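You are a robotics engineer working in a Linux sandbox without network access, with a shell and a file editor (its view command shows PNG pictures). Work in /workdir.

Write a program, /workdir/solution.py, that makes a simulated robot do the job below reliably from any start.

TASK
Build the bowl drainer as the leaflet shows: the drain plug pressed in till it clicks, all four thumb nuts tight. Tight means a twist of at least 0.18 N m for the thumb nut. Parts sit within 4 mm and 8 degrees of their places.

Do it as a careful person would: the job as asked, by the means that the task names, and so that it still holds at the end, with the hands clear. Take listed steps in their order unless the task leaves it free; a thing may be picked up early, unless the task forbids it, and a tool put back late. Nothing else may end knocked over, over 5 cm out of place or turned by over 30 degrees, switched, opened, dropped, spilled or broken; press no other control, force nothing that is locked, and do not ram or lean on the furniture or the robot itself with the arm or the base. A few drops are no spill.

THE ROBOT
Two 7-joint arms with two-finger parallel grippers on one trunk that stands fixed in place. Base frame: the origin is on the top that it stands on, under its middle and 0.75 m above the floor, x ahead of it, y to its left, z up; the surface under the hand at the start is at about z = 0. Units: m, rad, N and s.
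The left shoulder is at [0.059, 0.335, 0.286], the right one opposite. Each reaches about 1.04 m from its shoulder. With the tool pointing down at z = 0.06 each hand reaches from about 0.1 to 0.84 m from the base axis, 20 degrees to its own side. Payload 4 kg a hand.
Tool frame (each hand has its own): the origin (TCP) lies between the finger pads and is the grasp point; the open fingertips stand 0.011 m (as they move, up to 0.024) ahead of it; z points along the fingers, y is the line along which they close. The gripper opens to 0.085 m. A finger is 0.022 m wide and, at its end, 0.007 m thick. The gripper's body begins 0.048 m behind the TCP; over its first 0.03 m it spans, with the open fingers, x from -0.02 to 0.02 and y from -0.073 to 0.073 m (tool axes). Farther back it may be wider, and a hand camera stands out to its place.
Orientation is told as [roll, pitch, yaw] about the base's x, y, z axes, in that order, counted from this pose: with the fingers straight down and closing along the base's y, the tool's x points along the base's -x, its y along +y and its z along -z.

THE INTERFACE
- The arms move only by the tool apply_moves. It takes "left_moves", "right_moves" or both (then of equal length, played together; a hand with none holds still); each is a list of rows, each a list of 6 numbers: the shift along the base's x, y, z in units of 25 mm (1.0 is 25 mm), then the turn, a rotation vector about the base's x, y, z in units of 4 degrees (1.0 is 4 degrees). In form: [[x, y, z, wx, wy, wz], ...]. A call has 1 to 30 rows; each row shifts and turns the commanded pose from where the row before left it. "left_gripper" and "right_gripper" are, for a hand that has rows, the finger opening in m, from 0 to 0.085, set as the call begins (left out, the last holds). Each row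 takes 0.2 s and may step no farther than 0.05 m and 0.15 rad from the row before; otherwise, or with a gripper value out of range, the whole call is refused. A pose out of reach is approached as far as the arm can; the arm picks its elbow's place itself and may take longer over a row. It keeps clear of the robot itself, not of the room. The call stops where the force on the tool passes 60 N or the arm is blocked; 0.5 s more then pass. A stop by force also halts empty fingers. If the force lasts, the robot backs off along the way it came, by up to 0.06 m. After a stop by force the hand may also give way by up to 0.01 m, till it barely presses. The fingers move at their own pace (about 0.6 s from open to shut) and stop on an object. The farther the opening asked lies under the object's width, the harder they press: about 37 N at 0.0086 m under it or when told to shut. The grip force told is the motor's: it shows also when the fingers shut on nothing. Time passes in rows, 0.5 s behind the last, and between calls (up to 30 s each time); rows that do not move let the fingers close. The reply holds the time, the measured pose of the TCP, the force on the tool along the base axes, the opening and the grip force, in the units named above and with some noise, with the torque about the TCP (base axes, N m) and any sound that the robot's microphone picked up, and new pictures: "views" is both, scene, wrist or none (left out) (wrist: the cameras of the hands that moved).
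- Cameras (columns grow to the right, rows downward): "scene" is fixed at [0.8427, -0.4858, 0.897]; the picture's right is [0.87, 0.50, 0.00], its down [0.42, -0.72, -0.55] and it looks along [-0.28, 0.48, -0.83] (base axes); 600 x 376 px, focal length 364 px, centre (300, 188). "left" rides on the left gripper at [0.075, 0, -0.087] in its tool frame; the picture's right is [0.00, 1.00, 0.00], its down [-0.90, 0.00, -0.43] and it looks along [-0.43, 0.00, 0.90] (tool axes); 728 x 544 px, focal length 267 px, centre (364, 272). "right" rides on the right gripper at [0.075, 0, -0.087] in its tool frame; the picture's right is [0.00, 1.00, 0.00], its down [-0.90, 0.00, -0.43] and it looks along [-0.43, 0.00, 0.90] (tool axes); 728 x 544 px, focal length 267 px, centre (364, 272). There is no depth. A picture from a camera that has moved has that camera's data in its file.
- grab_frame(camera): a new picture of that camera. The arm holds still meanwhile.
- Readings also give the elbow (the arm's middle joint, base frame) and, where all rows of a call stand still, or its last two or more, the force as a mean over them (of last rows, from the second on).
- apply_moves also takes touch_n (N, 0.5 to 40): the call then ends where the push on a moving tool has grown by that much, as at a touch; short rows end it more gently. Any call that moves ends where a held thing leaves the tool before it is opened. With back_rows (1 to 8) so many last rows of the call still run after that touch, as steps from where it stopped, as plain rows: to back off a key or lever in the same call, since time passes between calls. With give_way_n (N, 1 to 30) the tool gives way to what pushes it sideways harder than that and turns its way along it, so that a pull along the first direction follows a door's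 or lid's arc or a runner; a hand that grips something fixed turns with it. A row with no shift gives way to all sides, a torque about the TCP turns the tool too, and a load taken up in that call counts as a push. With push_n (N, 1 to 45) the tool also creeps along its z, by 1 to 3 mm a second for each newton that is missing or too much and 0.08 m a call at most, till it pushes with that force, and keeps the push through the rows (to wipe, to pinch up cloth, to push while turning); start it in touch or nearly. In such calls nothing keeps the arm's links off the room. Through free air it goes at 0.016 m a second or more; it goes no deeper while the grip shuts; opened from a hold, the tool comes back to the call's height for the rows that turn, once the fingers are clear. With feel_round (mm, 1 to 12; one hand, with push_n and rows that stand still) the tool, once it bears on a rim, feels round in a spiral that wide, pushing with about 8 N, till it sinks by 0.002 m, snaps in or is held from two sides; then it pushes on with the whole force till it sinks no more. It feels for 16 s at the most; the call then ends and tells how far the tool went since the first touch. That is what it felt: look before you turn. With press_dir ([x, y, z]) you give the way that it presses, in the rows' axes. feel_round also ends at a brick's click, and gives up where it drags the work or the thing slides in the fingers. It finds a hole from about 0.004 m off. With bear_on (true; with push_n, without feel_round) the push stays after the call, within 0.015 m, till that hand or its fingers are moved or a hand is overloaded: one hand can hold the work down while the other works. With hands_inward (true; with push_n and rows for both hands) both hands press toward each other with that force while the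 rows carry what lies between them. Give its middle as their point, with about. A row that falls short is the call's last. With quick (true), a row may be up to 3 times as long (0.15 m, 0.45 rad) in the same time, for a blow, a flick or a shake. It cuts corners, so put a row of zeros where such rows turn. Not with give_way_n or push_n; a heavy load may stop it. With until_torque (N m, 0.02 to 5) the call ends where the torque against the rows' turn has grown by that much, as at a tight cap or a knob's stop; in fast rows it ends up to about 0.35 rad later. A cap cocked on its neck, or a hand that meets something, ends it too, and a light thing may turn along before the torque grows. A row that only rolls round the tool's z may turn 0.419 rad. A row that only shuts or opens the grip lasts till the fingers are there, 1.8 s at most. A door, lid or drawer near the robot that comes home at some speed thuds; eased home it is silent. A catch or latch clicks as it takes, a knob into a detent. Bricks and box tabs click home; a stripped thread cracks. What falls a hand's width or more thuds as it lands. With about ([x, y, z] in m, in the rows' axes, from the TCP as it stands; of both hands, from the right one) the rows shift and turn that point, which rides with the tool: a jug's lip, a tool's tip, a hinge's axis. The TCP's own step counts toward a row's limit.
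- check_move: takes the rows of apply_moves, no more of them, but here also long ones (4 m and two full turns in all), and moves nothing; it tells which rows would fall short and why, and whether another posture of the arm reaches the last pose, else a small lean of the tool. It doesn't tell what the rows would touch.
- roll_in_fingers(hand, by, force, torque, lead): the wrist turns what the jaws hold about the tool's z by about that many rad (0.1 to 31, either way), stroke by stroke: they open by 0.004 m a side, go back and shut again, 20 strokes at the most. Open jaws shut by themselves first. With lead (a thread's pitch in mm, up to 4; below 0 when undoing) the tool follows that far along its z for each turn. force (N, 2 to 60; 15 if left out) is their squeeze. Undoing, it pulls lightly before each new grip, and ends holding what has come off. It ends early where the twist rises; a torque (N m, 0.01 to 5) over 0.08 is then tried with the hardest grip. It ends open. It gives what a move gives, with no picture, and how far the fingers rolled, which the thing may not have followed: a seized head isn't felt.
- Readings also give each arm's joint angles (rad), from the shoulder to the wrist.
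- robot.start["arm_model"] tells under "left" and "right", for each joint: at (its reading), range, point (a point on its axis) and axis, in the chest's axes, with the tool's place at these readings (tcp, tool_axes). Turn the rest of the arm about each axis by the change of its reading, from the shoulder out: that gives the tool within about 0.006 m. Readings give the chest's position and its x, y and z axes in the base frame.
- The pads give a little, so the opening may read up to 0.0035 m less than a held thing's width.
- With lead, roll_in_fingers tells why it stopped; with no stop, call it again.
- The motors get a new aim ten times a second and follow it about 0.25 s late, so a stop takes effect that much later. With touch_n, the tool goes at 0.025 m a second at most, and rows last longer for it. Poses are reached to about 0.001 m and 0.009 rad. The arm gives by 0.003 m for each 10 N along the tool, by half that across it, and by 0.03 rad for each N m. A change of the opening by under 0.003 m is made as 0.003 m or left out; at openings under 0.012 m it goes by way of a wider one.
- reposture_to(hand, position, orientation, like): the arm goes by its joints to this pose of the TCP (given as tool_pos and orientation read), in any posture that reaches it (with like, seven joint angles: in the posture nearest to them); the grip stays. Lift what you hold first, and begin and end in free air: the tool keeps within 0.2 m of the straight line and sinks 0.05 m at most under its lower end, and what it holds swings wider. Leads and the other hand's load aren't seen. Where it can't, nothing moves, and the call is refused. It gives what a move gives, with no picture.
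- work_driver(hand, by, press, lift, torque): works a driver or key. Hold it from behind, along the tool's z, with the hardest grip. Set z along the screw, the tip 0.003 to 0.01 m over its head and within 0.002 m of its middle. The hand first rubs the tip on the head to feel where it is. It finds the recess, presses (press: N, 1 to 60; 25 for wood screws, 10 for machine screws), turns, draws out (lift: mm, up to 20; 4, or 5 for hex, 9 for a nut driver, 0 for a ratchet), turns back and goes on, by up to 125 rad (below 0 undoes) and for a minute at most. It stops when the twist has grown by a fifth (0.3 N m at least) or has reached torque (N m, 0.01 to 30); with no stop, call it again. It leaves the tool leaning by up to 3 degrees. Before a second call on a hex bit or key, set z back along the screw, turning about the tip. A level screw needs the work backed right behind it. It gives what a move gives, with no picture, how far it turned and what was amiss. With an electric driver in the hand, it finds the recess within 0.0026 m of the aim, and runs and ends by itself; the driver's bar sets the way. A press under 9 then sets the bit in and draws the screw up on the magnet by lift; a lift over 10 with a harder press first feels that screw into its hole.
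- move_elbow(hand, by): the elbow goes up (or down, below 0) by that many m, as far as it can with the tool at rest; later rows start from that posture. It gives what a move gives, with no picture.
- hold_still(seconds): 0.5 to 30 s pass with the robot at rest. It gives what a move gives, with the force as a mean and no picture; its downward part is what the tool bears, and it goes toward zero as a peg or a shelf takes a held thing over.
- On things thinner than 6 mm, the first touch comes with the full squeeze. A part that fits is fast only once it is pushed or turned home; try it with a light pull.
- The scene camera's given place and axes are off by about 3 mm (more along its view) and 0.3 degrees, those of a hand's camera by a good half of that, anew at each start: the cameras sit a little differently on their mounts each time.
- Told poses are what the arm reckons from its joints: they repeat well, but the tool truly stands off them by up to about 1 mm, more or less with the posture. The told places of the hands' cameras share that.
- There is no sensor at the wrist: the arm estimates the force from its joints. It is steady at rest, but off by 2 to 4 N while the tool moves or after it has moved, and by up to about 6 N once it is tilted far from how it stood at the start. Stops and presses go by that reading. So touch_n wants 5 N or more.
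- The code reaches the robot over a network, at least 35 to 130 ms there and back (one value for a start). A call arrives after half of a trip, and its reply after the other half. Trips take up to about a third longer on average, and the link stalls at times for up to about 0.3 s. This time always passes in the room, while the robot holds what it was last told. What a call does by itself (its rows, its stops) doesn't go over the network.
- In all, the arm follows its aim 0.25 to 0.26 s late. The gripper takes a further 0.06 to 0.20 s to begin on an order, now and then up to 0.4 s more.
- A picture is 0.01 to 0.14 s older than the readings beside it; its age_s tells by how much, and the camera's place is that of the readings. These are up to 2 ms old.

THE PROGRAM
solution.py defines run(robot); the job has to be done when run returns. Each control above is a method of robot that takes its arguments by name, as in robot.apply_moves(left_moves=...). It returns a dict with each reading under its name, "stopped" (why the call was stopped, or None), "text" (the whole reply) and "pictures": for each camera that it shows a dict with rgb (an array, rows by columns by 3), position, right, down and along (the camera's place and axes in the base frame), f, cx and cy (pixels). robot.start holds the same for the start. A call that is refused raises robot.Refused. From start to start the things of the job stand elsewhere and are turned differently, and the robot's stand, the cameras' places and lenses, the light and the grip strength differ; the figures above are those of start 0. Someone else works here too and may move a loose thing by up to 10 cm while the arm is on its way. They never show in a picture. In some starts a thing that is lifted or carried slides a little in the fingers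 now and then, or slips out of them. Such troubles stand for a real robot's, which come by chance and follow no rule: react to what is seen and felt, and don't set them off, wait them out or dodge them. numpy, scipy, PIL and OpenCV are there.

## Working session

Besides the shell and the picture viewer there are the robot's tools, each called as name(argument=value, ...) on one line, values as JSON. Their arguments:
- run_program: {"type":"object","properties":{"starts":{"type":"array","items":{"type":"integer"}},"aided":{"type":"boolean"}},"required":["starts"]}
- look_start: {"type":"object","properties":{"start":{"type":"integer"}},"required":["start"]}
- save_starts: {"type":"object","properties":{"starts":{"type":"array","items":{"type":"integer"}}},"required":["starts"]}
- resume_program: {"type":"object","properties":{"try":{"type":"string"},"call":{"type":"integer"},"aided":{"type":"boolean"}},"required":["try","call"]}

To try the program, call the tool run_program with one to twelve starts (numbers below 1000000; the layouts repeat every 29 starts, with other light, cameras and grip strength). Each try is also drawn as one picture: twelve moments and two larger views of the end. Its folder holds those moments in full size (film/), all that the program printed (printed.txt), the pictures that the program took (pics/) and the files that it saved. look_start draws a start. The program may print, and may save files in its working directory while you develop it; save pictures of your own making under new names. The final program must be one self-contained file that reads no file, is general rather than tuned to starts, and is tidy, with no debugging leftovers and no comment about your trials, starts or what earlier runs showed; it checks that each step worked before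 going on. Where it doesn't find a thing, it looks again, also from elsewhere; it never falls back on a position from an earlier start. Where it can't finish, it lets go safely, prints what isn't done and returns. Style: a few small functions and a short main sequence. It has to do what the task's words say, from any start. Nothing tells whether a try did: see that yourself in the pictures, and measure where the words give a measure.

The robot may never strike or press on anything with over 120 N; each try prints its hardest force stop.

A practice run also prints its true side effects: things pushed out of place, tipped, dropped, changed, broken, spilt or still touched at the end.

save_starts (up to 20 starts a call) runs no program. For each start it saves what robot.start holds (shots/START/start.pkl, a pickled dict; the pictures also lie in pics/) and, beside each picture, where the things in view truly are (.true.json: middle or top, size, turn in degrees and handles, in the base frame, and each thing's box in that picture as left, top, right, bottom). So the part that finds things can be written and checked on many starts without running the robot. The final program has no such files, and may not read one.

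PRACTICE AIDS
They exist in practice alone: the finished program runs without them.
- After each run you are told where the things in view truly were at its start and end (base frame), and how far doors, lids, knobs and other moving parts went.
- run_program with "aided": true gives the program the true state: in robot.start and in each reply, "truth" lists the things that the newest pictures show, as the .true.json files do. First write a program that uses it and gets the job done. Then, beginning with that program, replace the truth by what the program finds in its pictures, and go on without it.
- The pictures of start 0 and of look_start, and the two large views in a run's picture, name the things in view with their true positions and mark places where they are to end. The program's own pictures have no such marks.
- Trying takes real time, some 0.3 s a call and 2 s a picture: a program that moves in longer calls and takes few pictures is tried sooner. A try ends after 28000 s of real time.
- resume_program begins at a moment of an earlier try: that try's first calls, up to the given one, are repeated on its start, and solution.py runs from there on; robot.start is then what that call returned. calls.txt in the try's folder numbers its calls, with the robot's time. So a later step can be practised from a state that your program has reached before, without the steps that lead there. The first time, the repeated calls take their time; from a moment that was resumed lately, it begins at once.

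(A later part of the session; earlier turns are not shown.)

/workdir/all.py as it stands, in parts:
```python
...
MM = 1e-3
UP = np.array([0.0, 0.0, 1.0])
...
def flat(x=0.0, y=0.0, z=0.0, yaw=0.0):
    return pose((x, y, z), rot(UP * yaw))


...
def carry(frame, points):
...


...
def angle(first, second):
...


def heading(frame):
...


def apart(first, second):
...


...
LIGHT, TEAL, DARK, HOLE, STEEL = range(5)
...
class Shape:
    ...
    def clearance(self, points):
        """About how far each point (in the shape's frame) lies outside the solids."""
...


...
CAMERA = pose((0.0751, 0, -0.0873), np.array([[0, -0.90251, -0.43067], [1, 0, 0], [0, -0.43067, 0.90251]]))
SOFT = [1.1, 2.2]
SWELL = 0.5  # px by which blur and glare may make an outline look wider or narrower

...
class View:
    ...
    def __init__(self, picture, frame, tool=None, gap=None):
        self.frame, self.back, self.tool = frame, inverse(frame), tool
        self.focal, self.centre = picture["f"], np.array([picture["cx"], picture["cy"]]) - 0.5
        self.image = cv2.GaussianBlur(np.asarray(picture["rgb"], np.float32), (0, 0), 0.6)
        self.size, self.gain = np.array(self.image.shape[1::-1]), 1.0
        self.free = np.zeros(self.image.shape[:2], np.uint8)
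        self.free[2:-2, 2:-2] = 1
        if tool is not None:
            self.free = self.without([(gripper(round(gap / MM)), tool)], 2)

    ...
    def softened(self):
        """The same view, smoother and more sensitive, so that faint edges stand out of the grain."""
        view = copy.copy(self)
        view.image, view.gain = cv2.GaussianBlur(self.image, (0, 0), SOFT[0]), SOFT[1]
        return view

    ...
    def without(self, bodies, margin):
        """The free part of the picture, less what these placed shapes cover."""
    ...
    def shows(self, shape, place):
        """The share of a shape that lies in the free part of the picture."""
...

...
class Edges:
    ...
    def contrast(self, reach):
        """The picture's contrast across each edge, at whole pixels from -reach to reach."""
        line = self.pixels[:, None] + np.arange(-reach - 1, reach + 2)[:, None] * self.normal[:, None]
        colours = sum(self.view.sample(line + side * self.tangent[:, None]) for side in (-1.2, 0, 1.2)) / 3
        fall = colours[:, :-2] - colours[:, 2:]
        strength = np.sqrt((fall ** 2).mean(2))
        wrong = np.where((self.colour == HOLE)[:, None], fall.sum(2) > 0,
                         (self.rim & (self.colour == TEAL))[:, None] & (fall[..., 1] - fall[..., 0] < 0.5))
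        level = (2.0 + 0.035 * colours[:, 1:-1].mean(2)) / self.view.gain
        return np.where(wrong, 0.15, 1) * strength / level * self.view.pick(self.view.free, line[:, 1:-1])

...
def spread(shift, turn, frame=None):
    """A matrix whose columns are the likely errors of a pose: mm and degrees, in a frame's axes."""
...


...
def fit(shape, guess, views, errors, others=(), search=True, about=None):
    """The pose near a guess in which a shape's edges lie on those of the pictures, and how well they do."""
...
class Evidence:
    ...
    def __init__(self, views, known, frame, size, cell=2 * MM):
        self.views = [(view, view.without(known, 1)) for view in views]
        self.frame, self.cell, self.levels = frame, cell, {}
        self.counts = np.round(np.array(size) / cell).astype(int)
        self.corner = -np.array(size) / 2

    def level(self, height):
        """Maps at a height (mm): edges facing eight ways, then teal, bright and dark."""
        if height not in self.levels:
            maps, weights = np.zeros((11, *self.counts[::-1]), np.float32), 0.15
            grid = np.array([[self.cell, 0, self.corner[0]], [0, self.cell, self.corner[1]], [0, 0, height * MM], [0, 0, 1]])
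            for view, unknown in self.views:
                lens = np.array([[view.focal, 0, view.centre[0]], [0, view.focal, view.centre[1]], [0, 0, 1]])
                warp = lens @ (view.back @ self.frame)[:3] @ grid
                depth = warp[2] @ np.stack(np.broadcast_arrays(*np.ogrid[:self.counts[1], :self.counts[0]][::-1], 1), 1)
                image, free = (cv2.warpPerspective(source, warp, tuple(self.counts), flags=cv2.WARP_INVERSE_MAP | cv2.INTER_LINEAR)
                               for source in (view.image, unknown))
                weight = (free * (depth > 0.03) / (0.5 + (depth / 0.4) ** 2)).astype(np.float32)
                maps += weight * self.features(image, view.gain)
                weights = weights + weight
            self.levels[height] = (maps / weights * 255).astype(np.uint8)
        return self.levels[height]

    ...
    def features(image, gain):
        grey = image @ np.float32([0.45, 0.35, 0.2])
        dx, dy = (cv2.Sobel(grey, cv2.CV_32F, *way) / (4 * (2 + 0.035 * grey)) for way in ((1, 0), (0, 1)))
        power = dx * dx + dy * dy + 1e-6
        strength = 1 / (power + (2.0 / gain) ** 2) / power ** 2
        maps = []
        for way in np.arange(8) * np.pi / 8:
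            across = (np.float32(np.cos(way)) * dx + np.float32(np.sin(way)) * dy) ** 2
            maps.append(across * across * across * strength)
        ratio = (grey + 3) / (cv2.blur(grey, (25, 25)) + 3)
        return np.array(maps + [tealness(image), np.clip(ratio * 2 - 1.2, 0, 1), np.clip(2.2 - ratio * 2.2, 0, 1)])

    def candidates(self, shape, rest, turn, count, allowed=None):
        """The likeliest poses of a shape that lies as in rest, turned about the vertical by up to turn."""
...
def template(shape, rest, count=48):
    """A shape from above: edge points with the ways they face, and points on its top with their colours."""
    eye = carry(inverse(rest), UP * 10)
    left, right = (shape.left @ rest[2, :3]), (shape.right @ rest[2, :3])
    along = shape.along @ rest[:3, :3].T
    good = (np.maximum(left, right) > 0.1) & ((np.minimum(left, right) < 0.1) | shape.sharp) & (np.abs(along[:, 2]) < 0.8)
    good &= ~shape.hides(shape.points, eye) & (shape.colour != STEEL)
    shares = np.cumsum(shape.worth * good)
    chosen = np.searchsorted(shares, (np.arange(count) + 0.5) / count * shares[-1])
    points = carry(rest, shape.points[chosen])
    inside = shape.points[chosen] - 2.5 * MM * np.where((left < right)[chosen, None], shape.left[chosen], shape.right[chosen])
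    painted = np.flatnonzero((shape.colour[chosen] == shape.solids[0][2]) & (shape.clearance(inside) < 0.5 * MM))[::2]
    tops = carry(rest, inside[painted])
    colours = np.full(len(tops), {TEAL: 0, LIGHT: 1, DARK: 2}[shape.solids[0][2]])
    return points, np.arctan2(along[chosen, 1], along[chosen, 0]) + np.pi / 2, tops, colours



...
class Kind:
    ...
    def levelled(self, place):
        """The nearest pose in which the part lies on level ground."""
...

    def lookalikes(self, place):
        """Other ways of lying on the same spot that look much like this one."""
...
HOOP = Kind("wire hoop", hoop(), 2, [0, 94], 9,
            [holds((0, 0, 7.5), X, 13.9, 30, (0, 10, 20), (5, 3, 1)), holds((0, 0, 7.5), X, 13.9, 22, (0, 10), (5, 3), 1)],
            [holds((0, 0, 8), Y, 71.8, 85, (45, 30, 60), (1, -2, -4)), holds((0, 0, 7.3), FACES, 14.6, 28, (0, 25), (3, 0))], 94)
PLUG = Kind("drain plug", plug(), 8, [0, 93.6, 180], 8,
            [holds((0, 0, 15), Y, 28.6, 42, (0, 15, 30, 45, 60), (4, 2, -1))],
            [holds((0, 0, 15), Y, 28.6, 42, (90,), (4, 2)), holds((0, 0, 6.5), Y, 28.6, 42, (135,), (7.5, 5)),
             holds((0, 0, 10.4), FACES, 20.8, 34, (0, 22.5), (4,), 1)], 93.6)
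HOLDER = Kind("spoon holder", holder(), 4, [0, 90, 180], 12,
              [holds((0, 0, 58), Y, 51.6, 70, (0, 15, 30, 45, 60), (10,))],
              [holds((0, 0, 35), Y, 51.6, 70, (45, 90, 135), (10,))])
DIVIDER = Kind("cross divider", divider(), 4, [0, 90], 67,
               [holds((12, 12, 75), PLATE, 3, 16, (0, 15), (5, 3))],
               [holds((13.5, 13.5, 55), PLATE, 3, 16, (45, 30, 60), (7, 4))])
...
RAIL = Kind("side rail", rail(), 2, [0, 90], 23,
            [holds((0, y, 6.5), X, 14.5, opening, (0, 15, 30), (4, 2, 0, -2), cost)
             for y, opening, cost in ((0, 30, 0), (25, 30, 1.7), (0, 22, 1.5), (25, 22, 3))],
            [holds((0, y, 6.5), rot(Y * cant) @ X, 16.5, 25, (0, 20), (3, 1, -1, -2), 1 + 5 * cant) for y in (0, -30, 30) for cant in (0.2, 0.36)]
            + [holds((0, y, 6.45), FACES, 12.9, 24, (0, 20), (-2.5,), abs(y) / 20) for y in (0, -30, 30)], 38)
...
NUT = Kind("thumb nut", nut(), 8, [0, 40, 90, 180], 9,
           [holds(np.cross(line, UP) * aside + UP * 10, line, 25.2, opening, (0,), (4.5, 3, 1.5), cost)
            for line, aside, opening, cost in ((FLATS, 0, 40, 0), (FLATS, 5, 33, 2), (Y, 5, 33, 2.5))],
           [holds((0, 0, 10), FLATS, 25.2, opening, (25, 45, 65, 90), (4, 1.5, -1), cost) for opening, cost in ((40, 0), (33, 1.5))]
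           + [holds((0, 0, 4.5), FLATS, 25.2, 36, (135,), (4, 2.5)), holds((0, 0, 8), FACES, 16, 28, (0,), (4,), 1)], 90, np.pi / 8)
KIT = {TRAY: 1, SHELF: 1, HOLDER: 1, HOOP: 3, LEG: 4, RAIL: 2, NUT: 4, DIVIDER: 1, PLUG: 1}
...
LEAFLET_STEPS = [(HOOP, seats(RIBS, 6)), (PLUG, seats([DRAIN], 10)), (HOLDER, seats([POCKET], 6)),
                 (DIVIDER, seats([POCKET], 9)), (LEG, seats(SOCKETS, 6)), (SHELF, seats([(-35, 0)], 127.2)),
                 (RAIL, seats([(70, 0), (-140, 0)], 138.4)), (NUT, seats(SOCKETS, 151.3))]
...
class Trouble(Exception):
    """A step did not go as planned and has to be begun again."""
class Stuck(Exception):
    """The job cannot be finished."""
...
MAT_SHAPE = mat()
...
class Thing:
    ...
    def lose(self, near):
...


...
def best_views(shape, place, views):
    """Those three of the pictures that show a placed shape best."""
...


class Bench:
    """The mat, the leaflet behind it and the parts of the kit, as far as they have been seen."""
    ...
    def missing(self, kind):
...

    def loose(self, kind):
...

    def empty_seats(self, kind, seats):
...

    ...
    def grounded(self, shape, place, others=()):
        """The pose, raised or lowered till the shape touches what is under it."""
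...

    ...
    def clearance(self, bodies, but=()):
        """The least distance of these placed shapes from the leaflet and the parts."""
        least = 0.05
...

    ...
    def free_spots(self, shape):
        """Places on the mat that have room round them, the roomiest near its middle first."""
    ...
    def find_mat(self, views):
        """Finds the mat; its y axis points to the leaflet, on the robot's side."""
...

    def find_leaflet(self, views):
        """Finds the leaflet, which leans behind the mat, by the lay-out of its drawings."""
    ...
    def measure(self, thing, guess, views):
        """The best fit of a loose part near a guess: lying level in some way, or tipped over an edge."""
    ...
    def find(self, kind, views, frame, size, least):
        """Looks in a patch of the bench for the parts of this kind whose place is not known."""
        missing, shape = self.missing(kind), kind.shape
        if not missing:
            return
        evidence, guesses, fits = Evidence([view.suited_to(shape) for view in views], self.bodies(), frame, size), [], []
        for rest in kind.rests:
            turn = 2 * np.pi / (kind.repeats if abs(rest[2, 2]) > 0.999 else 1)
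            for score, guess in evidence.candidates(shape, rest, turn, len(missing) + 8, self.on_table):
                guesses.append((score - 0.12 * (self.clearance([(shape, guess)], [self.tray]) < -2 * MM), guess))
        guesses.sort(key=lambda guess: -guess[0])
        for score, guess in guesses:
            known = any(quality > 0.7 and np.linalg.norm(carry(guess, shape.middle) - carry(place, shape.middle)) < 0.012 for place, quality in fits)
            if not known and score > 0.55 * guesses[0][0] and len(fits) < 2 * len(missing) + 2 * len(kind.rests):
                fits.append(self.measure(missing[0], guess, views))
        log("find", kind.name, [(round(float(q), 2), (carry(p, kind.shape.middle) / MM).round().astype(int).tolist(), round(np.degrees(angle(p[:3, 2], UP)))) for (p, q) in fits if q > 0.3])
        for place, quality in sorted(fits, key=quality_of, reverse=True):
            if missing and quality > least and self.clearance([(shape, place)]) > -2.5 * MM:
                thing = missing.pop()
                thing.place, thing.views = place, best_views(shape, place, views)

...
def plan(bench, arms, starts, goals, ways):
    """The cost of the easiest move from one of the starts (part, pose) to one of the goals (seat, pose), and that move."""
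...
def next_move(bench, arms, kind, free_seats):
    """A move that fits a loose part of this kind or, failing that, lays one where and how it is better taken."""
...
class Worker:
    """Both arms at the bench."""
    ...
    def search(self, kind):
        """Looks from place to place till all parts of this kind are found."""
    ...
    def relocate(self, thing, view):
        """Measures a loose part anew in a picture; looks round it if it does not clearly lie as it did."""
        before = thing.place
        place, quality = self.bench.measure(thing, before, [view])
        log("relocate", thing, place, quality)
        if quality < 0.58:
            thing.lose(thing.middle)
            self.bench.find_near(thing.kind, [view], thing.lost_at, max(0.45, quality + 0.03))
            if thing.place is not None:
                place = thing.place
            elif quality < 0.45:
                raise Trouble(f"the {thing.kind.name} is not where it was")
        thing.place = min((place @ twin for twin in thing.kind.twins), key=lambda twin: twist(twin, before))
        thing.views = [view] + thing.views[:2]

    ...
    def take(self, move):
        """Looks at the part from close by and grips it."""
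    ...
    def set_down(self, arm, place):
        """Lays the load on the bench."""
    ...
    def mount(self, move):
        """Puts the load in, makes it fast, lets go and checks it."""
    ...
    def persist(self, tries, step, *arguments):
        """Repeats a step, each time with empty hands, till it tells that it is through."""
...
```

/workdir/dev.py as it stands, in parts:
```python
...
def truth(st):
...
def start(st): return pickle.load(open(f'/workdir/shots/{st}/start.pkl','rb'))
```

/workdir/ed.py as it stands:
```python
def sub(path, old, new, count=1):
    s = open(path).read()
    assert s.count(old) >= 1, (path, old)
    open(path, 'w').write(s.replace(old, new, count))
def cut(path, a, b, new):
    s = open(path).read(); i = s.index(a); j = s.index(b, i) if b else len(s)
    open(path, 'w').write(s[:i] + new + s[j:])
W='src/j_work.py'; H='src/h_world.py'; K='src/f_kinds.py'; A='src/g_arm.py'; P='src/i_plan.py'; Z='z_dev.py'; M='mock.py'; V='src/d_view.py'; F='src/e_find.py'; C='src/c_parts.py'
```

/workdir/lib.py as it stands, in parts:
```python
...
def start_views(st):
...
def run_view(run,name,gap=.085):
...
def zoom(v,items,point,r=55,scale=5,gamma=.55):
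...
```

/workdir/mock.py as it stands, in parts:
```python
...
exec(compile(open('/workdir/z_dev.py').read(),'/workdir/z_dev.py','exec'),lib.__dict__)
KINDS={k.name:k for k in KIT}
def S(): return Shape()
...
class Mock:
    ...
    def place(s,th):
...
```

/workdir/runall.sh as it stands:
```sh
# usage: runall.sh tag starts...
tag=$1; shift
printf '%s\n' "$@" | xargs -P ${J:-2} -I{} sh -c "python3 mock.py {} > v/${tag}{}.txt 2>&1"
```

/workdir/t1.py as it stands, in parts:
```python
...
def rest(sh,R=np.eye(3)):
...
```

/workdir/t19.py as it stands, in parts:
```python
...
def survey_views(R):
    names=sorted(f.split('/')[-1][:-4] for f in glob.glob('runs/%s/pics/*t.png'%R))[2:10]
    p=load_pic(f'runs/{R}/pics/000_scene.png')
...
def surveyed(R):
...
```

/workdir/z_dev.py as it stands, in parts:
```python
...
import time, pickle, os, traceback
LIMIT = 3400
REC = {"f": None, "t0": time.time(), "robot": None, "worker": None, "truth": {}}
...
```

```bash
cd /workdir && cat > t22.py <<'E'
from lib import *
out={}
for st in range(29):
    b=Bench();b.find_mat(start_views(st));out[st]=b.mat
if len(sys.argv)>1: pickle.dump(out,open('v/mats.pkl','wb'))
else:
    old=pickle.load(open('v/mats.pkl','rb'))
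    print([(st,None if out[st] is None else round(apart(out[st],old[st])*1000,1)) for st in out if old[st] is not None])
print([st for st in out if out[st] is None])
E
time python3 t22.py save
cat > e8.py <<'E'
from ed import *
sub(V,'SOFT = [1.1, 2.2]\n','')
sub(V,'cv2.GaussianBlur(self.image, (0, 0), SOFT[0]), SOFT[1]','cv2.GaussianBlur(self.image, (0, 0), 1.1), 3')
sub(V,'np.array(self.image.shape[1::-1]), 1.0','np.array(self.image.shape[1::-1]), 1')
sub(F,'view.without(known, 1))','view.without(known, view.gain))')
sub(F,'then teal, bright and dark.','then teal and bright.')
sub(F,'np.zeros((11,','np.zeros((10,')
sub(F,', np.clip(2.2 - ratio * 2.2, 0, 1)])','])')
sub(F,"""    painted = np.flatnonzero((shape.colour[chosen] == shape.solids[0][2]) & (shape.clearance(inside) < 0.5 * MM))[::2]
    tops = carry(rest, inside[painted])
    colours = np.full(len(tops), {TEAL: 0, LIGHT: 1, DARK: 2}[shape.solids[0][2]])
    return points, np.arctan2(along[chosen, 1], along[chosen, 0]) + np.pi / 2, tops, colours
""","""    colour = shape.solids[0][2]
    painted = np.flatnonzero((shape.colour[chosen] == colour) & (colour != DARK) & (shape.clearance(inside) < 0.5 * MM))[::2]
    ways = np.arctan2(along[chosen, 1], along[chosen, 0]) + np.pi / 2
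    return points, ways, carry(rest, inside[painted]), np.full(len(painted), int(colour == LIGHT))
""")
sub(H,"""            for score, guess in evidence.candidates(shape, rest, turn, len(missing) + 8, self.on_table):
                guesses.append((score - 0.12 * (self.clearance([(shape, guess)], [self.tray]) < -2 * MM), guess))
""","""            for rank, (score, guess) in enumerate(evidence.candidates(shape, rest, turn, len(missing) + 8, self.on_table)):
                overlaps = self.clearance([(shape, guess)], [self.tray]) < -2 * MM
                guesses.append((score - 0.12 * overlaps - 0.02 * (rank // len(missing)), guess))
""")
E
python3 e8.py; python3 t22.py
```

```text
[13]
[(0, np.float64(0.0)), (1, np.float64(0.2)), (2, np.float64(0.0)), (3, np.float64(0.0)), (4, np.float64(0.7)), (5, np.float64(0.1)), (6, np.float64(0.0)), (7, np.float64(0.0)), (8, np.float64(0.0)), (9, np.float64(0.1)), (10, np.float64(0.1)), (11, np.float64(0.1)), (12, np.float64(0.0)), (14, np.float64(0.1)), (15, np.float64(0.0)), (16, np.float64(0.7)), (17, np.float64(0.0)), (18, np.float64(7.6)), (19, np.float64(0.0)), (20, np.float64(0.0)), (21, np.float64(0.0)), (22, np.float64(0.0)), (23, np.float64(0.0)), (24, np.float64(0.0)), (25, np.float64(0.0)), (26, np.float64(0.5)), (27, np.float64(0.1)), (28, np.float64(3.1))]
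[]
real	0m27.580s
user	0m25.886s
sys	0m1.370s
```

```bash
cd /workdir && cat > t23.py <<'E'
from t19 import *
lib.log=lambda *a: print('    ',*a) if a[1] in os.environ.get('K','') else None
for R in sys.argv[1:]:
    st=int(R.split('start')[1]);t0=time.time()
    far,near=survey_views(R);b=Bench()
    b.find_mat(far);m0=b.mat;b.mat=fit(MAT_SHAPE,b.mat,near,spread((3,3,0),(0,0,.4)))[0];b.find_leaflet(far+near)
    for least,kind in itertools.product((.63,.5),KIT): b.find(kind,far+near,b.mat,(1.1,.56),least)
    bad=[]
    for t in b.things:
        if t.place is None: bad.append((t.kind.name,None));continue
        c=min([x for x in truth(st) if x['name']==t.kind.name],key=lambda x:np.linalg.norm(t.middle-x['centre']))
        e=np.linalg.norm(t.middle-c['centre'])*1000;tilt=np.degrees(angle(t.place[:3,2],UP))
        if e>3.5 and not(t.kind is NUT and e>20) or abs(tilt-c['tilt'])>10 and e<20: bad.append((t.kind.name,round(e,1),round(tilt),c['tilt']))
    print(R,'mat %.1f'%(apart(m0,b.mat)*1000),'%.0fs'%(time.time()-t0),bad,flush=True)
E
(K="drain plug,side rail" python3 t23.py 008_start14 008_start7 006_start0 > v/a.txt 2>&1 &  K="drain plug" python3 t23.py 007_start6 007_start4 006_start17 > v/b.txt 2>&1; wait); cat v/a.txt v/b.txt | sed 's/np.float64//g' | cut -c1-330
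```

```text
     find side rail [(0.83, [596, -58, 13], 0), (0.85, [508, 161, 13], 0), (0.51, [517, 155, 13], 0), (0.45, [635, -92, 13], 0)]
     find drain plug [(0.63, [389, 188, 16], 0), (0.31, [818, -165, 16], 0), (0.31, [968, -300, 21], 94)]
     find drain plug [(0.63, [389, 188, 16], 0), (0.31, [818, -165, 16], 0), (0.31, [968, -300, 21], 94)]
008_start14 mat 1.3 67s []
     find side rail [(0.77, [611, 58, 14], 0), (0.46, [542, -52, 12], 95), (0.49, [542, -27, 13], 95), (0.37, [541, -14, 29], 90), (0.58, [382, -20, 10], 91), (0.53, [383, -47, 12], 87), (0.59, [684, 122, 13], 18), (0.5, [382, -29, 11], 89)]
     find drain plug [(0.69, [676, 281, 16], 0), (0.31, [646, -355, 16], 0), (0.7, [676, 281, 16], 0), (0.38, [372, -422, 20], 93)]
     find side rail [(0.46, [542, -52, 12], 95), (0.49, [542, -27, 13], 95), (0.37, [541, -14, 29], 90), (0.58, [382, -20, 10], 91), (0.59, [684, 122, 13], 18), (0.53, [383, -47, 12], 87)]
008_start7 mat 1.0 62s []
     find side rail [(0.77, [593, 70, 13], 0), (0.44, [594, 86, 13], 0), (0.81, [677, 309, 12], 0), (0.8, [677, 309, 12], 0), (0.46, [383, -51, 12], 88)]
     find drain plug [(0.84, [532, 378, 16], 0)]
006_start0 mat 2.7 51s []
     find drain plug [(0.58, [709, 157, 14], 94), (0.38, [304, -473, 14], 94), (0.42, [308, -466, 14], 94)]
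     find drain plug [(0.58, [709, 157, 14], 94), (0.38, [304, -473, 14], 94), (0.42, [308, -466, 14], 94)]
007_start6 mat 1.2 86s []
     find drain plug [(0.74, [401, 275, 15], 0)]
007_start4 mat 3.8 54s []
     find drain plug [(0.61, [259, 210, 10], 0), (0.61, [259, 210, 10], 0), (0.49, [432, 232, 20], 94)]
     find drain plug [(0.49, [432, 232, 20], 94), (0.61, [259, 210, 10], 0), (0.61, [259, 210, 10], 0)]
006_start17 mat 3.6 56s [('drain plug', (4.8), 0, 94)]
```

```bash
cd /workdir && grep -n "plug" runs/006_start17/printed.txt | head -20 | cut -c1-220; cat > t20.py <<'E'
from t19 import *
lib.log=lambda *a:None
R='006_start17'
b,far,near=surveyed(R)
print([t for t in truth(17) if t['name']=='drain plug'])
P=np.array([.259,.21,.012])
T=b.grounded(PLUG.shape,flat(.259,.21,0)@PLUG.rests[0])
ims=[];vs=best_views(PLUG.shape,T,far+near)
th=b.missing(PLUG)[0]
pl,q=b.measure(th,T,vs);print(q,pl[2,2])
for s in PLUG.lookalikes(pl):
    s=b.grounded(PLUG.shape,s);p2,q2=fit(PLUG.shape,s,vs,spread((4,4,.4),(.3,.3,12)));print(round(q2,2),round(p2[2,2],2),carry(p2,PLUG.shape.middle).round(3))
for items in ([],[(PLUG.shape,pl)]):
  for v in vs:
    z=zoom(v,items,P,r=45,scale=4,gamma=.6)
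    ims.append(z if z.shape[:2]==(360,360) else np.zeros((360,360,3),'u1'))
cv2.imwrite('v/a.png',np.vstack([np.hstack(ims[:3]),np.hstack(ims[3:6])]))
E
python3 t20.py
```

```text
19:   find drain plug [(0.61, 0.4, [258, 210, 16], 171), (0.61, 0.57, [256, 212, 9], 36), (0.54, 0.17, [714, -420, 21], 92), (0.54, 0.2, [762, -463, 21], 92), (0.53, 0.53, [261, 208, 14], 92), (0.52, 0.18, [698, -405, 20
37:   found drain plug [256.3 212.    9. ]
98:===== drain plug real 393 call 41
99:   plan drain plug 1.83 right 
101:   relocate drain plug q0.46 d[  5.6 -12.4  -1.4] r[-49.2 -25.6   4.1] err [-1.8 -0.  -5.5] tilt 23/94
102:Trying again: the drain plug lies otherwise than it seemed
103:   plan drain plug 0.97 right 
105:   relocate drain plug q0.48 d[-1.2 -1.3 -0.7] r[-2.4  6.3 -0.5] err [-2.1 -1.  -6.4] tilt 26/94
121:   inspect drain plug q0.63 d[-0.7 -0.9  0.7] r[-1.4  2.2 -0.6] err [-1.5  0.9 -4.4] tilt 2/80
[{'name': 'drain plug', 'centre': [0.26, 0.207, 0.014], 'size': [0.029, 0.029, 0.021], 'yaw': 43.0, 'tilt': 94, 'foot_top_z': [-0.003, 0.031]}]
0.6080910838180619 0.9999960631234884
0.6 1.0 [0.3 0.2 0. ]
0.61 1.0 [0.3 0.2 0. ]
0.44 -1.0 [0.3 0.2 0. ]
0.61 -0.06 [0.3 0.2 0. ]
0.48 -0.06 [0.3 0.2 0. ]
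0.6 -0.06 [0.3 0.2 0. ]
0.62 -0.06 [0.3 0.2 0. ]
0.49 -0.06 [0.3 0.2 0. ]
0.51 -0.06 [0.3 0.2 0. ]
0.6 -0.06 [0.3 0.2 0. ]
0.62 -0.06 [0.3 0.2 0. ]
```

View /workdir/v/a.png

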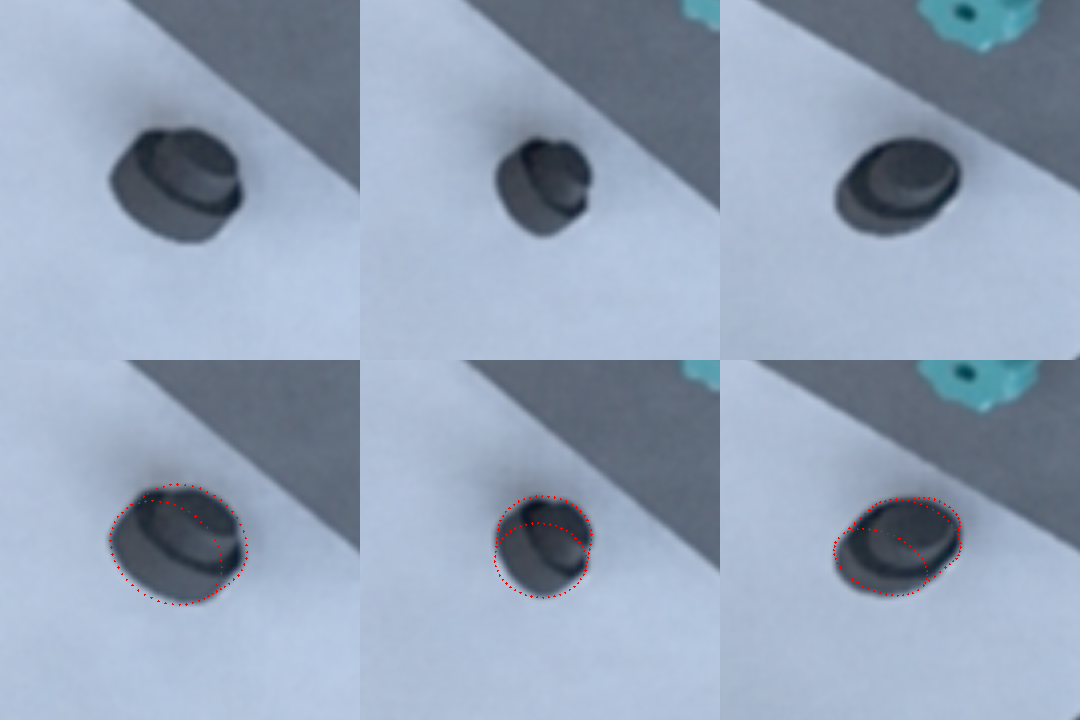

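```bash
cd /workdir && cat > t20.py <<'E'
from t19 import *
lib.log=lambda *a:None
R='006_start17'
b,far,near=surveyed(R)
P=np.array([.26,.207,.014])
T=b.grounded(PLUG.shape,flat(.259,.21,0)@PLUG.rests[0])
ims=[];vs=best_views(PLUG.shape,T,far+near)
res=[]
for yaw in np.arange(16)*np.pi/8:
    s=b.grounded(PLUG.shape,flat(.26,.207,0,yaw)@PLUG.rests[1]);res.append(fit(PLUG.shape,s,vs,spread((4,4,.4),(.3,.3,12))))
print([round(q,2) for _,q in res]);pl=max(res,key=quality_of)[0]
p2,q2=fit(PLUG.shape,pl,vs,spread(3,10));print(q2,p2[:3,2],pl[:3,2],carry(p2,PLUG.shape.middle)*1000,carry(pl,PLUG.shape.middle)*1000)
for items in ([(PLUG.shape,pl)],[(PLUG.shape,p2)]):
  for v in vs:
    z=zoom(v,items,P,r=30,scale=6,gamma=.6)
    ims.append(z if z.shape[:2]==(360,360) else np.zeros((360,360,3),'u1'))
cv2.imwrite('v/a.png',np.vstack([np.hstack(ims[:3]),np.hstack(ims[3:6])]))
E
python3 t20.py | sed 's/np.float64//g'
```

```text
[(0.61), (0.51), (0.49), (0.45), (0.61), (0.62), (0.62), (0.62), (0.49), (0.5), (0.53), (0.54), (0.58), (0.58), (0.62), (0.62)]
0.6291710117719034 [-0.7  0.7 -0.1] [-0.7  0.7 -0.1] [260.5 207.9  13.2] [260.9 207.5  13.9]
```

View /workdir/v/a.png

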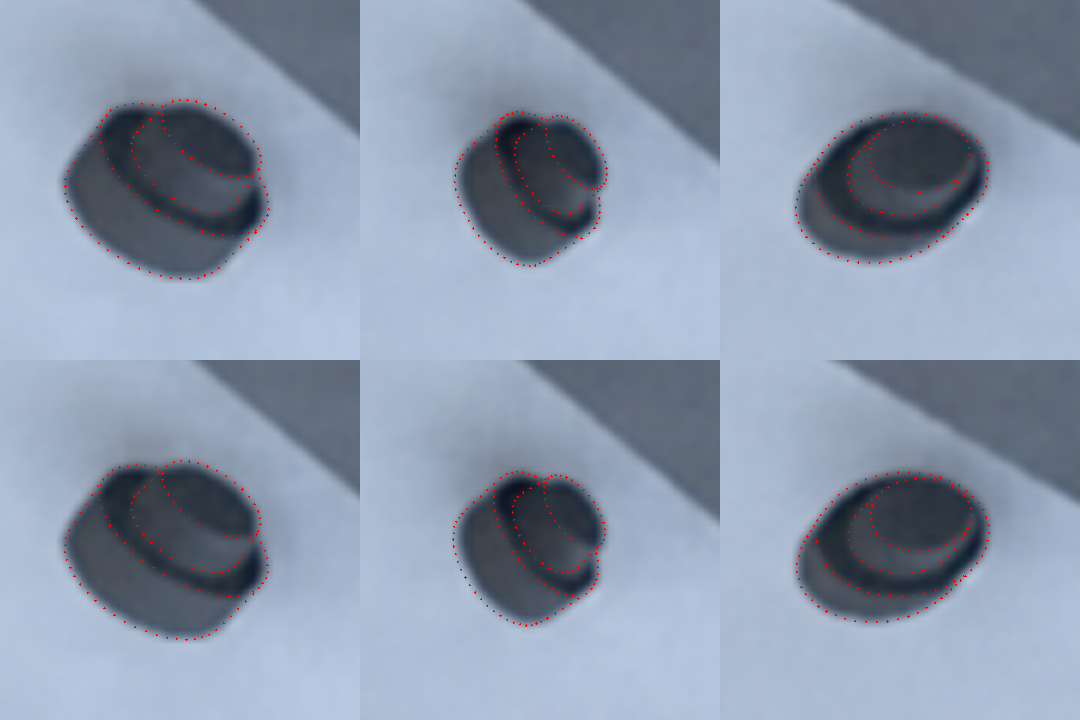

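```bash
cd /workdir && cat > e9.py <<'E'
from ed import *
sub(V,"level = (2.0 + 0.035 * colours[:, 1:-1].mean(2)) / self.view.gain","level = (2.0 + 0.035 * cv2.blur(colours[:, 1:-1].mean(2), (4 * self.view.gain - 3, 1))) / self.view.gain")
E
python3 e9.py; python3 t20.py | sed 's/np.float64//g'
cat > t24.py <<'E'
from t19 import *
lib.log=lambda *a:print('   ',a[2])
for R in sys.argv[1:]:
    st=int(R.split('start')[1]);P=np.array([t for t in truth(st) if t['name']=='drain plug'][0]['centre'])
    lib.log=lambda *a:None;b,far,near=surveyed(R);lib.log=lambda *a:print('   ',a[2]);print(R,P*1000)
    b.find(PLUG,far+near,b.mat,(1.1,.56),.99)
    th=b.missing(PLUG)[0];n=0
    for f in sorted(glob.glob('runs/%s/pics/*t.png'%R))[10:]:
        v=run_view(R,f.split('/')[-1][:-4]);T=b.grounded(PLUG.shape,flat(*P[:2])@PLUG.rests[0])
        if np.linalg.norm(v.frame[:3,3]-P)<.2 and v.shows(PLUG.shape,T)>.8 and n<2:
            n+=1;pl,q=b.measure(th,T,[v]);print('   close',f[-13:],round(q,2),round(pl[2,2],2),((carry(pl,PLUG.shape.middle)-P)*1000).round(1),[ (round(fit(PLUG.shape,b.grounded(PLUG.shape,s),[v],spread((4,4,.4),(.3,.3,12)))[1],2)) for s in PLUG.lookalikes(pl)])
E
(python3 t24.py 008_start14 008_start7 006_start0 > v/a.txt 2>&1 & python3 t24.py 007_start6 007_start4 006_start17 > v/b.txt 2>&1; wait); cat v/a.txt v/b.txt | sed 's/np.float64//g' | cut -c1-330
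```

```text
[(0.65), (0.49), (0.45), (0.43), (0.7), (0.7), (0.71), (0.71), (0.54), (0.55), (0.51), (0.53), (0.62), (0.63), (0.66), (0.66)]
0.7131623516430499 [-0.7  0.7 -0.1] [-0.7  0.7 -0.1] [260.6 207.8  13.4] [260.9 207.4  13.9]
008_start14 [387. 187.  17.]
    [(0.3, [966, -298, 21], 94), (0.61, [389, 188, 16], 0)]
   close 084_right.png 0.51 1.0 [ 2.5 -0.1 -0.7] [(0.51), (0.51), (0.26), (0.31), (0.37), (0.31), (0.3), (0.21), (0.43), (0.42), (0.22)]
   close 115_right.png 0.17 1.0 [-5.2 -1.5 -0.6] [(0.18), (0.18), (0.17), (0.15), (0.16), (0.18), (0.17), (0.18), (0.22), (0.16), (0.19)]
008_start7 [677. 281.  17.]
    [(0.69, [676, 281, 16], 0), (0.69, [676, 281, 16], 0), (0.41, [371, -397, 20], 93)]
   close /092_left.png 0.67 1.0 [-0.7 -0.3 -0.5] [(0.66), (0.66), (0.2), (0.32), (0.22), (0.3), (0.37), (0.35), (0.19), (0.34), (0.26)]
   close /262_left.png 0.18 1.0 [ 1.1  2.4 -0.6] [(0.14), (0.15), (0.12), (0.13), (0.16), (0.11), (0.15), (0.13), (0.1), (0.11), (0.08)]
006_start0 [533. 378.  17.]
    [(0.84, [532, 378, 16], 0)]
   close /060_left.png 0.74 1.0 [-0.4 -0.2 -0.7] [(0.72), (0.72), (0.32), (0.33), (0.29), (0.38), (0.19), (0.36), (0.4), (0.19), (0.32)]
   close /254_left.png 0.05 1.0 [ 4.7 -1.3 -0.7] [(0.06), (0.04), (0.05), (0.05), (0.05), (0.05), (0.07), (0.05), (0.08), (0.06), (0.06)]
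007_start6 [709. 157.  14.]
    [(0.59, [709, 157, 14], 94), (0.38, [304, -477, 14], 94), (0.39, [304, -473, 14], 94)]
   close 063_right.png 0.63 -0.06 [ 5.2 -1.1  0.2] [(0.4), (0.4), (0.25), (0.6), (0.59), (0.38), (0.59), (0.65), (0.53), (0.42), (0.59)]
   close /070_left.png 0.76 -0.06 [0.1 0.7 0.2] [(0.42), (0.45), (0.36), (0.78), (0.32), (0.31), (0.31), (0.41), (0.29), (0.31), (0.33)]
007_start4 [402. 276.  17.]
    [(0.73, [401, 275, 15], 0)]
   close 057_right.png 0.69 0.99 [-0.6  0.1 -1.2] [(0.69), (0.69), (0.34), (0.29), (0.32), (0.23), (0.22), (0.37), (0.33), (0.28), (0.29)]
   close 091_right.png 0.17 1.0 [ -0.5 -10.3  -0.6] [(0.15), (0.19), (0.13), (0.11), (0.27), (0.09), (0.15), (0.11), (0.13), (0.16), (0.15)]
006_start17 [260. 207.  14.]
    [(0.47, [432, 233, 20], 94), (0.7, [259, 210, 11], 0), (0.7, [259, 210, 11], 0)]
   close 058_right.png 0.78 -0.06 [0.4 0.5 0.3] [(0.49), (0.49), (0.33), (0.22), (0.24), (0.3), (0.8), (0.34), (0.36), (0.34), (0.33)]
   close 059_right.png 0.66 -0.06 [0.8 1.  0.3] [(0.47), (0.47), (0.39), (0.41), (0.33), (0.42), (0.68), (0.23), (0.33), (0.27), (0.23)]
```

```bash
cd /workdir && python3 - <<'E'
from ed import *
sub(W,"elif quality < 0.45:\n                raise Trouble(f\"the {thing.kind.name} is not where","elif quality < 0.36:\n                raise Trouble(f\"the {thing.kind.name} is not where")
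sub(Z,"LIMIT = 3400","LIMIT = 7000")
E
cat > z_odd.py <<'E'


ONLY = [None]
_loose = Bench.loose
Bench.loose = lambda self, kind: [t for t in _loose(self, kind) if ONLY[0] in (None, t)]
def upset(w, kind, rest):
    w.search(kind)
    bench = w.bench; best = np.inf, None
    starts = [(t, t.place) for t in bench.loose(kind)]
    for spot, yaw in itertools.product(bench.free_spots(kind.shape)[:6], (0.3, 1.1, 2.0, 2.9, 3.6, 4.4, 5.2, 6.0)):
        place = flat(*spot[:2], 0, yaw) @ rest
        if best[0] > 5 and bench.clearance([(kind.shape, place)]) > 8 * MM:
            best = min(best, plan(bench, w.arms, starts, [(None, place)], kind.all_holds), key=lambda o: o[0])
    move = best[1]
    print("===== upset", kind.name, round(rest[2, 2], 2), best[0], "real %.0f" % (time.time() - REC["t0"]), "call", w.robot.n)
    if move is None: raise Stuck("DEV no upset")
    ONLY[0] = move.thing
    w.take(move); w.set_down(move.arm, move.goal)
    move.thing.place = bench.grounded(kind.shape, kind.levelled(move.thing.place))
    return True
def recover(w, kind, seats, fit_it):
    print("===== recover", kind.name, "real %.0f" % (time.time() - REC["t0"]), "call", w.robot.n)
    w.search(kind)
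    move = next_move(w.bench, w.arms, kind, w.bench.empty_seats(kind, seats))
    print("   hold", np.degrees(angle(move.hold.tool[:3, 2], -UP)).round(), move.hold.tool[:3, 3] / MM, move.hold.width, "from", np.degrees(angle(move.start[:3, 2], UP)).round(), "to", np.degrees(angle(move.goal[:3, 2], UP)).round())
    w.take(move)
    if move.seat is None:
        w.set_down(move.arm, move.goal)
        move.thing.place = w.bench.grounded(kind.shape, kind.levelled(move.thing.place))
        return False
    if fit_it: w.mount(move)
    else: w.set_down(move.arm, move.start)
    return True
def _run(robot):
    w = Worker(robot); w.persist(3, w.survey); places = dict(LEAFLET_STEPS)
    first = abs(abs(heading(w.bench.mat)) - np.pi / 2) < 0.3
    tests = [(RAIL, [1], 0), (NUT, [2], 0), (NUT, [2, 3], 0), (HOLDER, [1, 2], 1)] if first else [(HOOP, [1], 1), (PLUG, [1, 2], 1), (HOLDER, [1], 1), (DIVIDER, [1], 1), (NUT, [2], 0)]
    for kind, rests, fit_it in tests:
        ONLY[0] = None
        try:
            for k in rests: w.persist(3, upset, w, kind, kind.rests[k])
            ONLY[0].lose(ONLY[0].middle)
            w.persist(8, recover, w, kind, places[kind], fit_it)
            print("DEV DONE", kind.name)
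        except Stuck as e: print("DEV STUCK", kind.name, e)
        except SystemError: raise
        except Exception: print(traceback.format_exc())
    w.persist(3, w.park)
E
python3 - <<'E'
from ed import *
sub(M,"KINDS={k.name","if os.environ.get('X'): exec(compile(open(os.environ['X']).read(),os.environ['X'],'exec'),lib.__dict__)\nKINDS={k.name")
E
time X=z_odd.py sh runall.sh o 0 4; grep -hE "=====|DEV|hold |Once more|HIT|RESULT|Error|\*\*" v/o0.txt v/o4.txt | cut -c1-200
```

```text
===== upset side rail 0.0 inf real 39 call 23
DEV STUCK side rail DEV no upset
===== upset thumb nut 0.0 2.9080611519581705 real 41 call 23
===== recover thumb nut real 43 call 33
   hold 45.0 [-16.4  -6.8  27.7] 0.0252 from 90.0 to 0.0
===== recover thumb nut real 46 call 45
   hold 0.0 [ 0.   0.  29.6] 0.0252 from 0.0 to 0.0
DEV DONE thumb nut
===== upset thumb nut 0.0 2.9293058223144044 real 49 call 55
===== upset thumb nut -1.0 0.9151315295575027 real 51 call 65
===== recover thumb nut real 53 call 75
   hold 0.0 [ 0.   0.  29.6] 0.0252 from 0.0 to 0.0
Once more, as the thumb nut lies otherwise than it seemed.
===== recover thumb nut real 55 call 79
   hold 135.0 [-14.1  -5.8 -10.7] 0.0252 from 180.0 to 90.0
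===== recover thumb nut real 58 call 89
   hold 25.0 [-9.8 -4.1 32.7] 0.0252 from 90.0 to 0.0
===== recover thumb nut real 60 call 99
   hold 0.0 [ 0.   0.  29.6] 0.0252 from 0.0 to 0.0
DEV DONE thumb nut
===== upset spoon holder 0.0 0.4533845310563482 real 62 call 109
===== upset spoon holder -1.0 4.644507346448469 real 64 call 119
===== recover spoon holder real 65 call 129
   hold 135.0 [-7.6  0.  27.4] 0.0516 from 180.0 to 90.0
===== recover spoon holder real 69 call 141
   hold 30.0 [-5.4  0.  67.4] 0.0516 from 90.0 to 0.0
Once more, as the spoon holder lies otherwise than it seemed.
===== recover spoon holder real 70 call 143
   hold 30.0 [-5.4  0.  67.4] 0.0516 from 90.0 to 0.0
Once more, as the spoon holder lies otherwise than it seemed.
===== recover spoon holder real 71 call 149
   hold 30.0 [-5.4  0.  67.4] 0.0516 from 90.0 to 0.0
DEV DONE spoon holder
RESULT 0 sim 390 real 74 unseated ['wire shelf', 'wire hoop', 'wire hoop', 'wire hoop', 'rack leg', 'rack leg', 'rack leg', 'rack leg', 'side rail', 'side rail', 'thumb nut', 'thumb nut', 'thumb nut',
===== upset wire hoop -0.07 4.168007200828934 real 41 call 20
===== recover wire hoop real 43 call 31
   hold 60.0 [-17.2   0.   17.9] 0.0718 from 94.0 to 0.0
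** HIT hand-ground
===== recover wire hoop real 47 call 52
   hold 0.0 [ 0.  0. 27.] 0.013900000000000001 from 0.0 to 0.0
DEV DONE wire hoop
===== upset drain plug -0.06 3.1900237217809493 real 50 call 64
===== upset drain plug -1.0 inf real 55 call 74
DEV STUCK drain plug DEV no upset
===== upset spoon holder 0.0 3.0623092183312712 real 55 call 74
===== recover spoon holder real 57 call 89
   hold 60.0 [-9.4  0.  63.4] 0.0516 from 90.0 to 0.0
Once more, as the spoon holder lies otherwise than it seemed.
===== recover spoon holder real 58 call 93
   hold 60.0 [-9.4  0.  63.4] 0.0516 from 90.0 to 0.0
Once more, as the spoon holder lies otherwise than it seemed.
===== recover spoon holder real 60 call 98
   hold 60.0 [-9.4  0.  63.4] 0.0516 from 90.0 to 0.0
DEV DONE spoon holder
===== upset cross divider 0.0 0.32025522243664056 real 64 call 114
===== recover cross divider real 65 call 124
   hold 45.0 [22.2 22.2 67.3] 0.003 from 90.0 to 0.0
===== recover cross divider real 68 call 138
   hold 0.0 [12.  12.  94.4] 0.003 from 0.0 to 0.0
DEV DONE cross divider
===== upset thumb nut 0.0 3.6042102347124265 real 71 call 150
===== recover thumb nut real 73 call 160
   hold 45.0 [-16.4  -6.8  27.7] 0.0252 from 90.0 to 0.0
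===== recover thumb nut real 75 call 172
   hold 0.0 [ 0.   0.  29.6] 0.0252 from 0.0 to 0.0
DEV DONE thumb nut
RESULT 4 sim 435 real 77 unseated ['wire shelf', 'wire hoop', 'wire hoop', 'rack leg', 'rack leg', 'rack leg', 'rack leg', 'side rail', 'side rail', 'thumb nut', 'thumb nut', 'thumb nut', 'thumb nut',
real	1m19.563s
user	2m31.298s
sys	0m3.296s
```

```bash
cd /workdir && grep -B12 -A5 "HIT" v/o4.txt | cut -c1-200; grep -A32 "recover spoon" v/o4.txt | grep -v "^#" | head -40 | cut -c1-260
```

```text
#41 t110.9 [0.0+0.0s] apply {'left_moves': 2}   
#42 t118.0 [0.2+0.0s] apply {'right_moves': 30, 'right_gripper': 0.085}   
#43 t123.1 [0.0+0.0s] apply {'right_moves': 20, 'right_gripper': 0.085}   
#44 t126.1 [0.0+0.7s] apply {'right_moves': 12, 'views': 'wrist'}   
   relocate wire hoop q0.86 d[-0.3 -0.2  0.7] r[ 0.4 -0.8 -0. ] err [-0.2 -0.   0.6] tilt 95/96
#45 t127.4 [0.1+0.0s] apply {'right_moves': 1, 'right_gripper': 0.085}   
#46 t130.4 [0.0+0.1s] apply {'right_moves': 12, 'touch_n': 9}   
#47 t131.7 [0.0+0.0s] apply {'right_moves': 1, 'right_gripper': 0.0628}   
#48 t138.1 [0.2+0.1s] apply {'right_moves': 29}   
#49 t139.3 [0.0+0.4s] apply {'right_moves': 3, 'views': 'wrist'}   
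   load q0.89 d[-0.1 -0.  -0.1] r[-0.  -1.3 -0. ] err [-0.  -0.   0.2] tilt 1/1
   load q0.89 d[-0.1 -0.  -0.1] r[-0.  -1.4 -0. ] err [ 0.  -0.   0.1] tilt 1/1
** HIT hand-ground
#50 t142.7 [0.1+0.1s] apply {'right_moves': 14, 'touch_n': 6} touch  
#51 t144.0 [0.0+0.1s] apply {'right_moves': 1, 'right_gripper': 0.0826}   
#52 t146.0 [0.0+0.0s] apply {'right_moves': 7}   
===== recover wire hoop real 47 call 52
   plan wire hoop 0.48 right 
===== recover spoon holder real 57 call 89
   find spoon holder [(0.93, [341, 284, 32], 90)]
   plan spoon holder 3.79 left 
   hold 60.0 [-9.4  0.  63.4] 0.0516 from 90.0 to 0.0
   relocate spoon holder q0.89 d[66.5 20.6  0.1] r[   0.1   -0.1 -179.9] err [ 0.1 -0.1 -0. ] tilt 90/90
Once more, as the spoon holder lies otherwise than it seemed.
===== recover spoon holder real 58 call 93
   plan spoon holder 4.55 right 
   hold 60.0 [-9.4  0.  63.4] 0.0516 from 90.0 to 0.0
   relocate spoon holder q0.91 d[-66.4 -20.5  -0.1] r[ -0.2   0.  180. ] err [ 0.1  0.1 -0.1] tilt 90/90
Once more, as the spoon holder lies otherwise than it seemed.
===== recover spoon holder real 60 call 98
   plan spoon holder 4.09 left 
   hold 60.0 [-9.4  0.  63.4] 0.0516 from 90.0 to 0.0
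   relocate spoon holder q0.79 d[-0.1 -0.1 -0.2] r[ 0.  -0.1 -0. ] err [-0.  -0.  -0.2] tilt 90/90
   load q0.86 d[-0.5 -0.   0.4] r[ 0. -0.  0.] err [-0.2 -0.2 -0.6] tilt 0/0
   load q0.86 d[-0.6 -0.1  0.5] r[0. 0. 0.] err [-0.2 -0.3 -0.7] tilt 0/0
   tray drip tray q0.63 d[-0.2  0.1  0.3] r[-0.   0.1 -0. ] err [-0.2 -0.   0.3] tilt 0/0
   load q0.85 d[-0.5 -0.   0.4] r[ 0. -0.  0.] err [-0.2 -0.2 -0.6] tilt 0/0
   load q0.86 d[-0.6 -0.   0.5] r[ 0. -0.  0.] err [-0.2 -0.2 -0.7] tilt 0/0
   tray drip tray q0.64 d[-0.5 -0.2 -0.1] r[ 0.1 -0.2  0.4] err [-0.7 -0.3  0.2] tilt 0/0
   lowered d[-0.   0.1 -0.2] r[-0.  0. -0.] F [0 0 0] M [0 0 0] gap 51.4 j7 2.67
   pressed d[-0.   0.1 -0.2] r[-0.  0. -0.] F [0 0 0] M [0 0 0] gap 51.4 j7 2.67
   tray drip tray q0.69 d[0.6 0.4 0.1] r[ 0.   0.1 -0.4] err [-0.   0.2  0.3] tilt 0/0
   inspect spoon holder q0.81 d[-0.3 -0.3 -0.3] r[-0.1  0.3  0. ] err [-0.1 -0.   0. ] tilt 0/0
DEV DONE spoon holder
===== upset cross divider 0.0 0.32025522243664056 real 64 call 114
```

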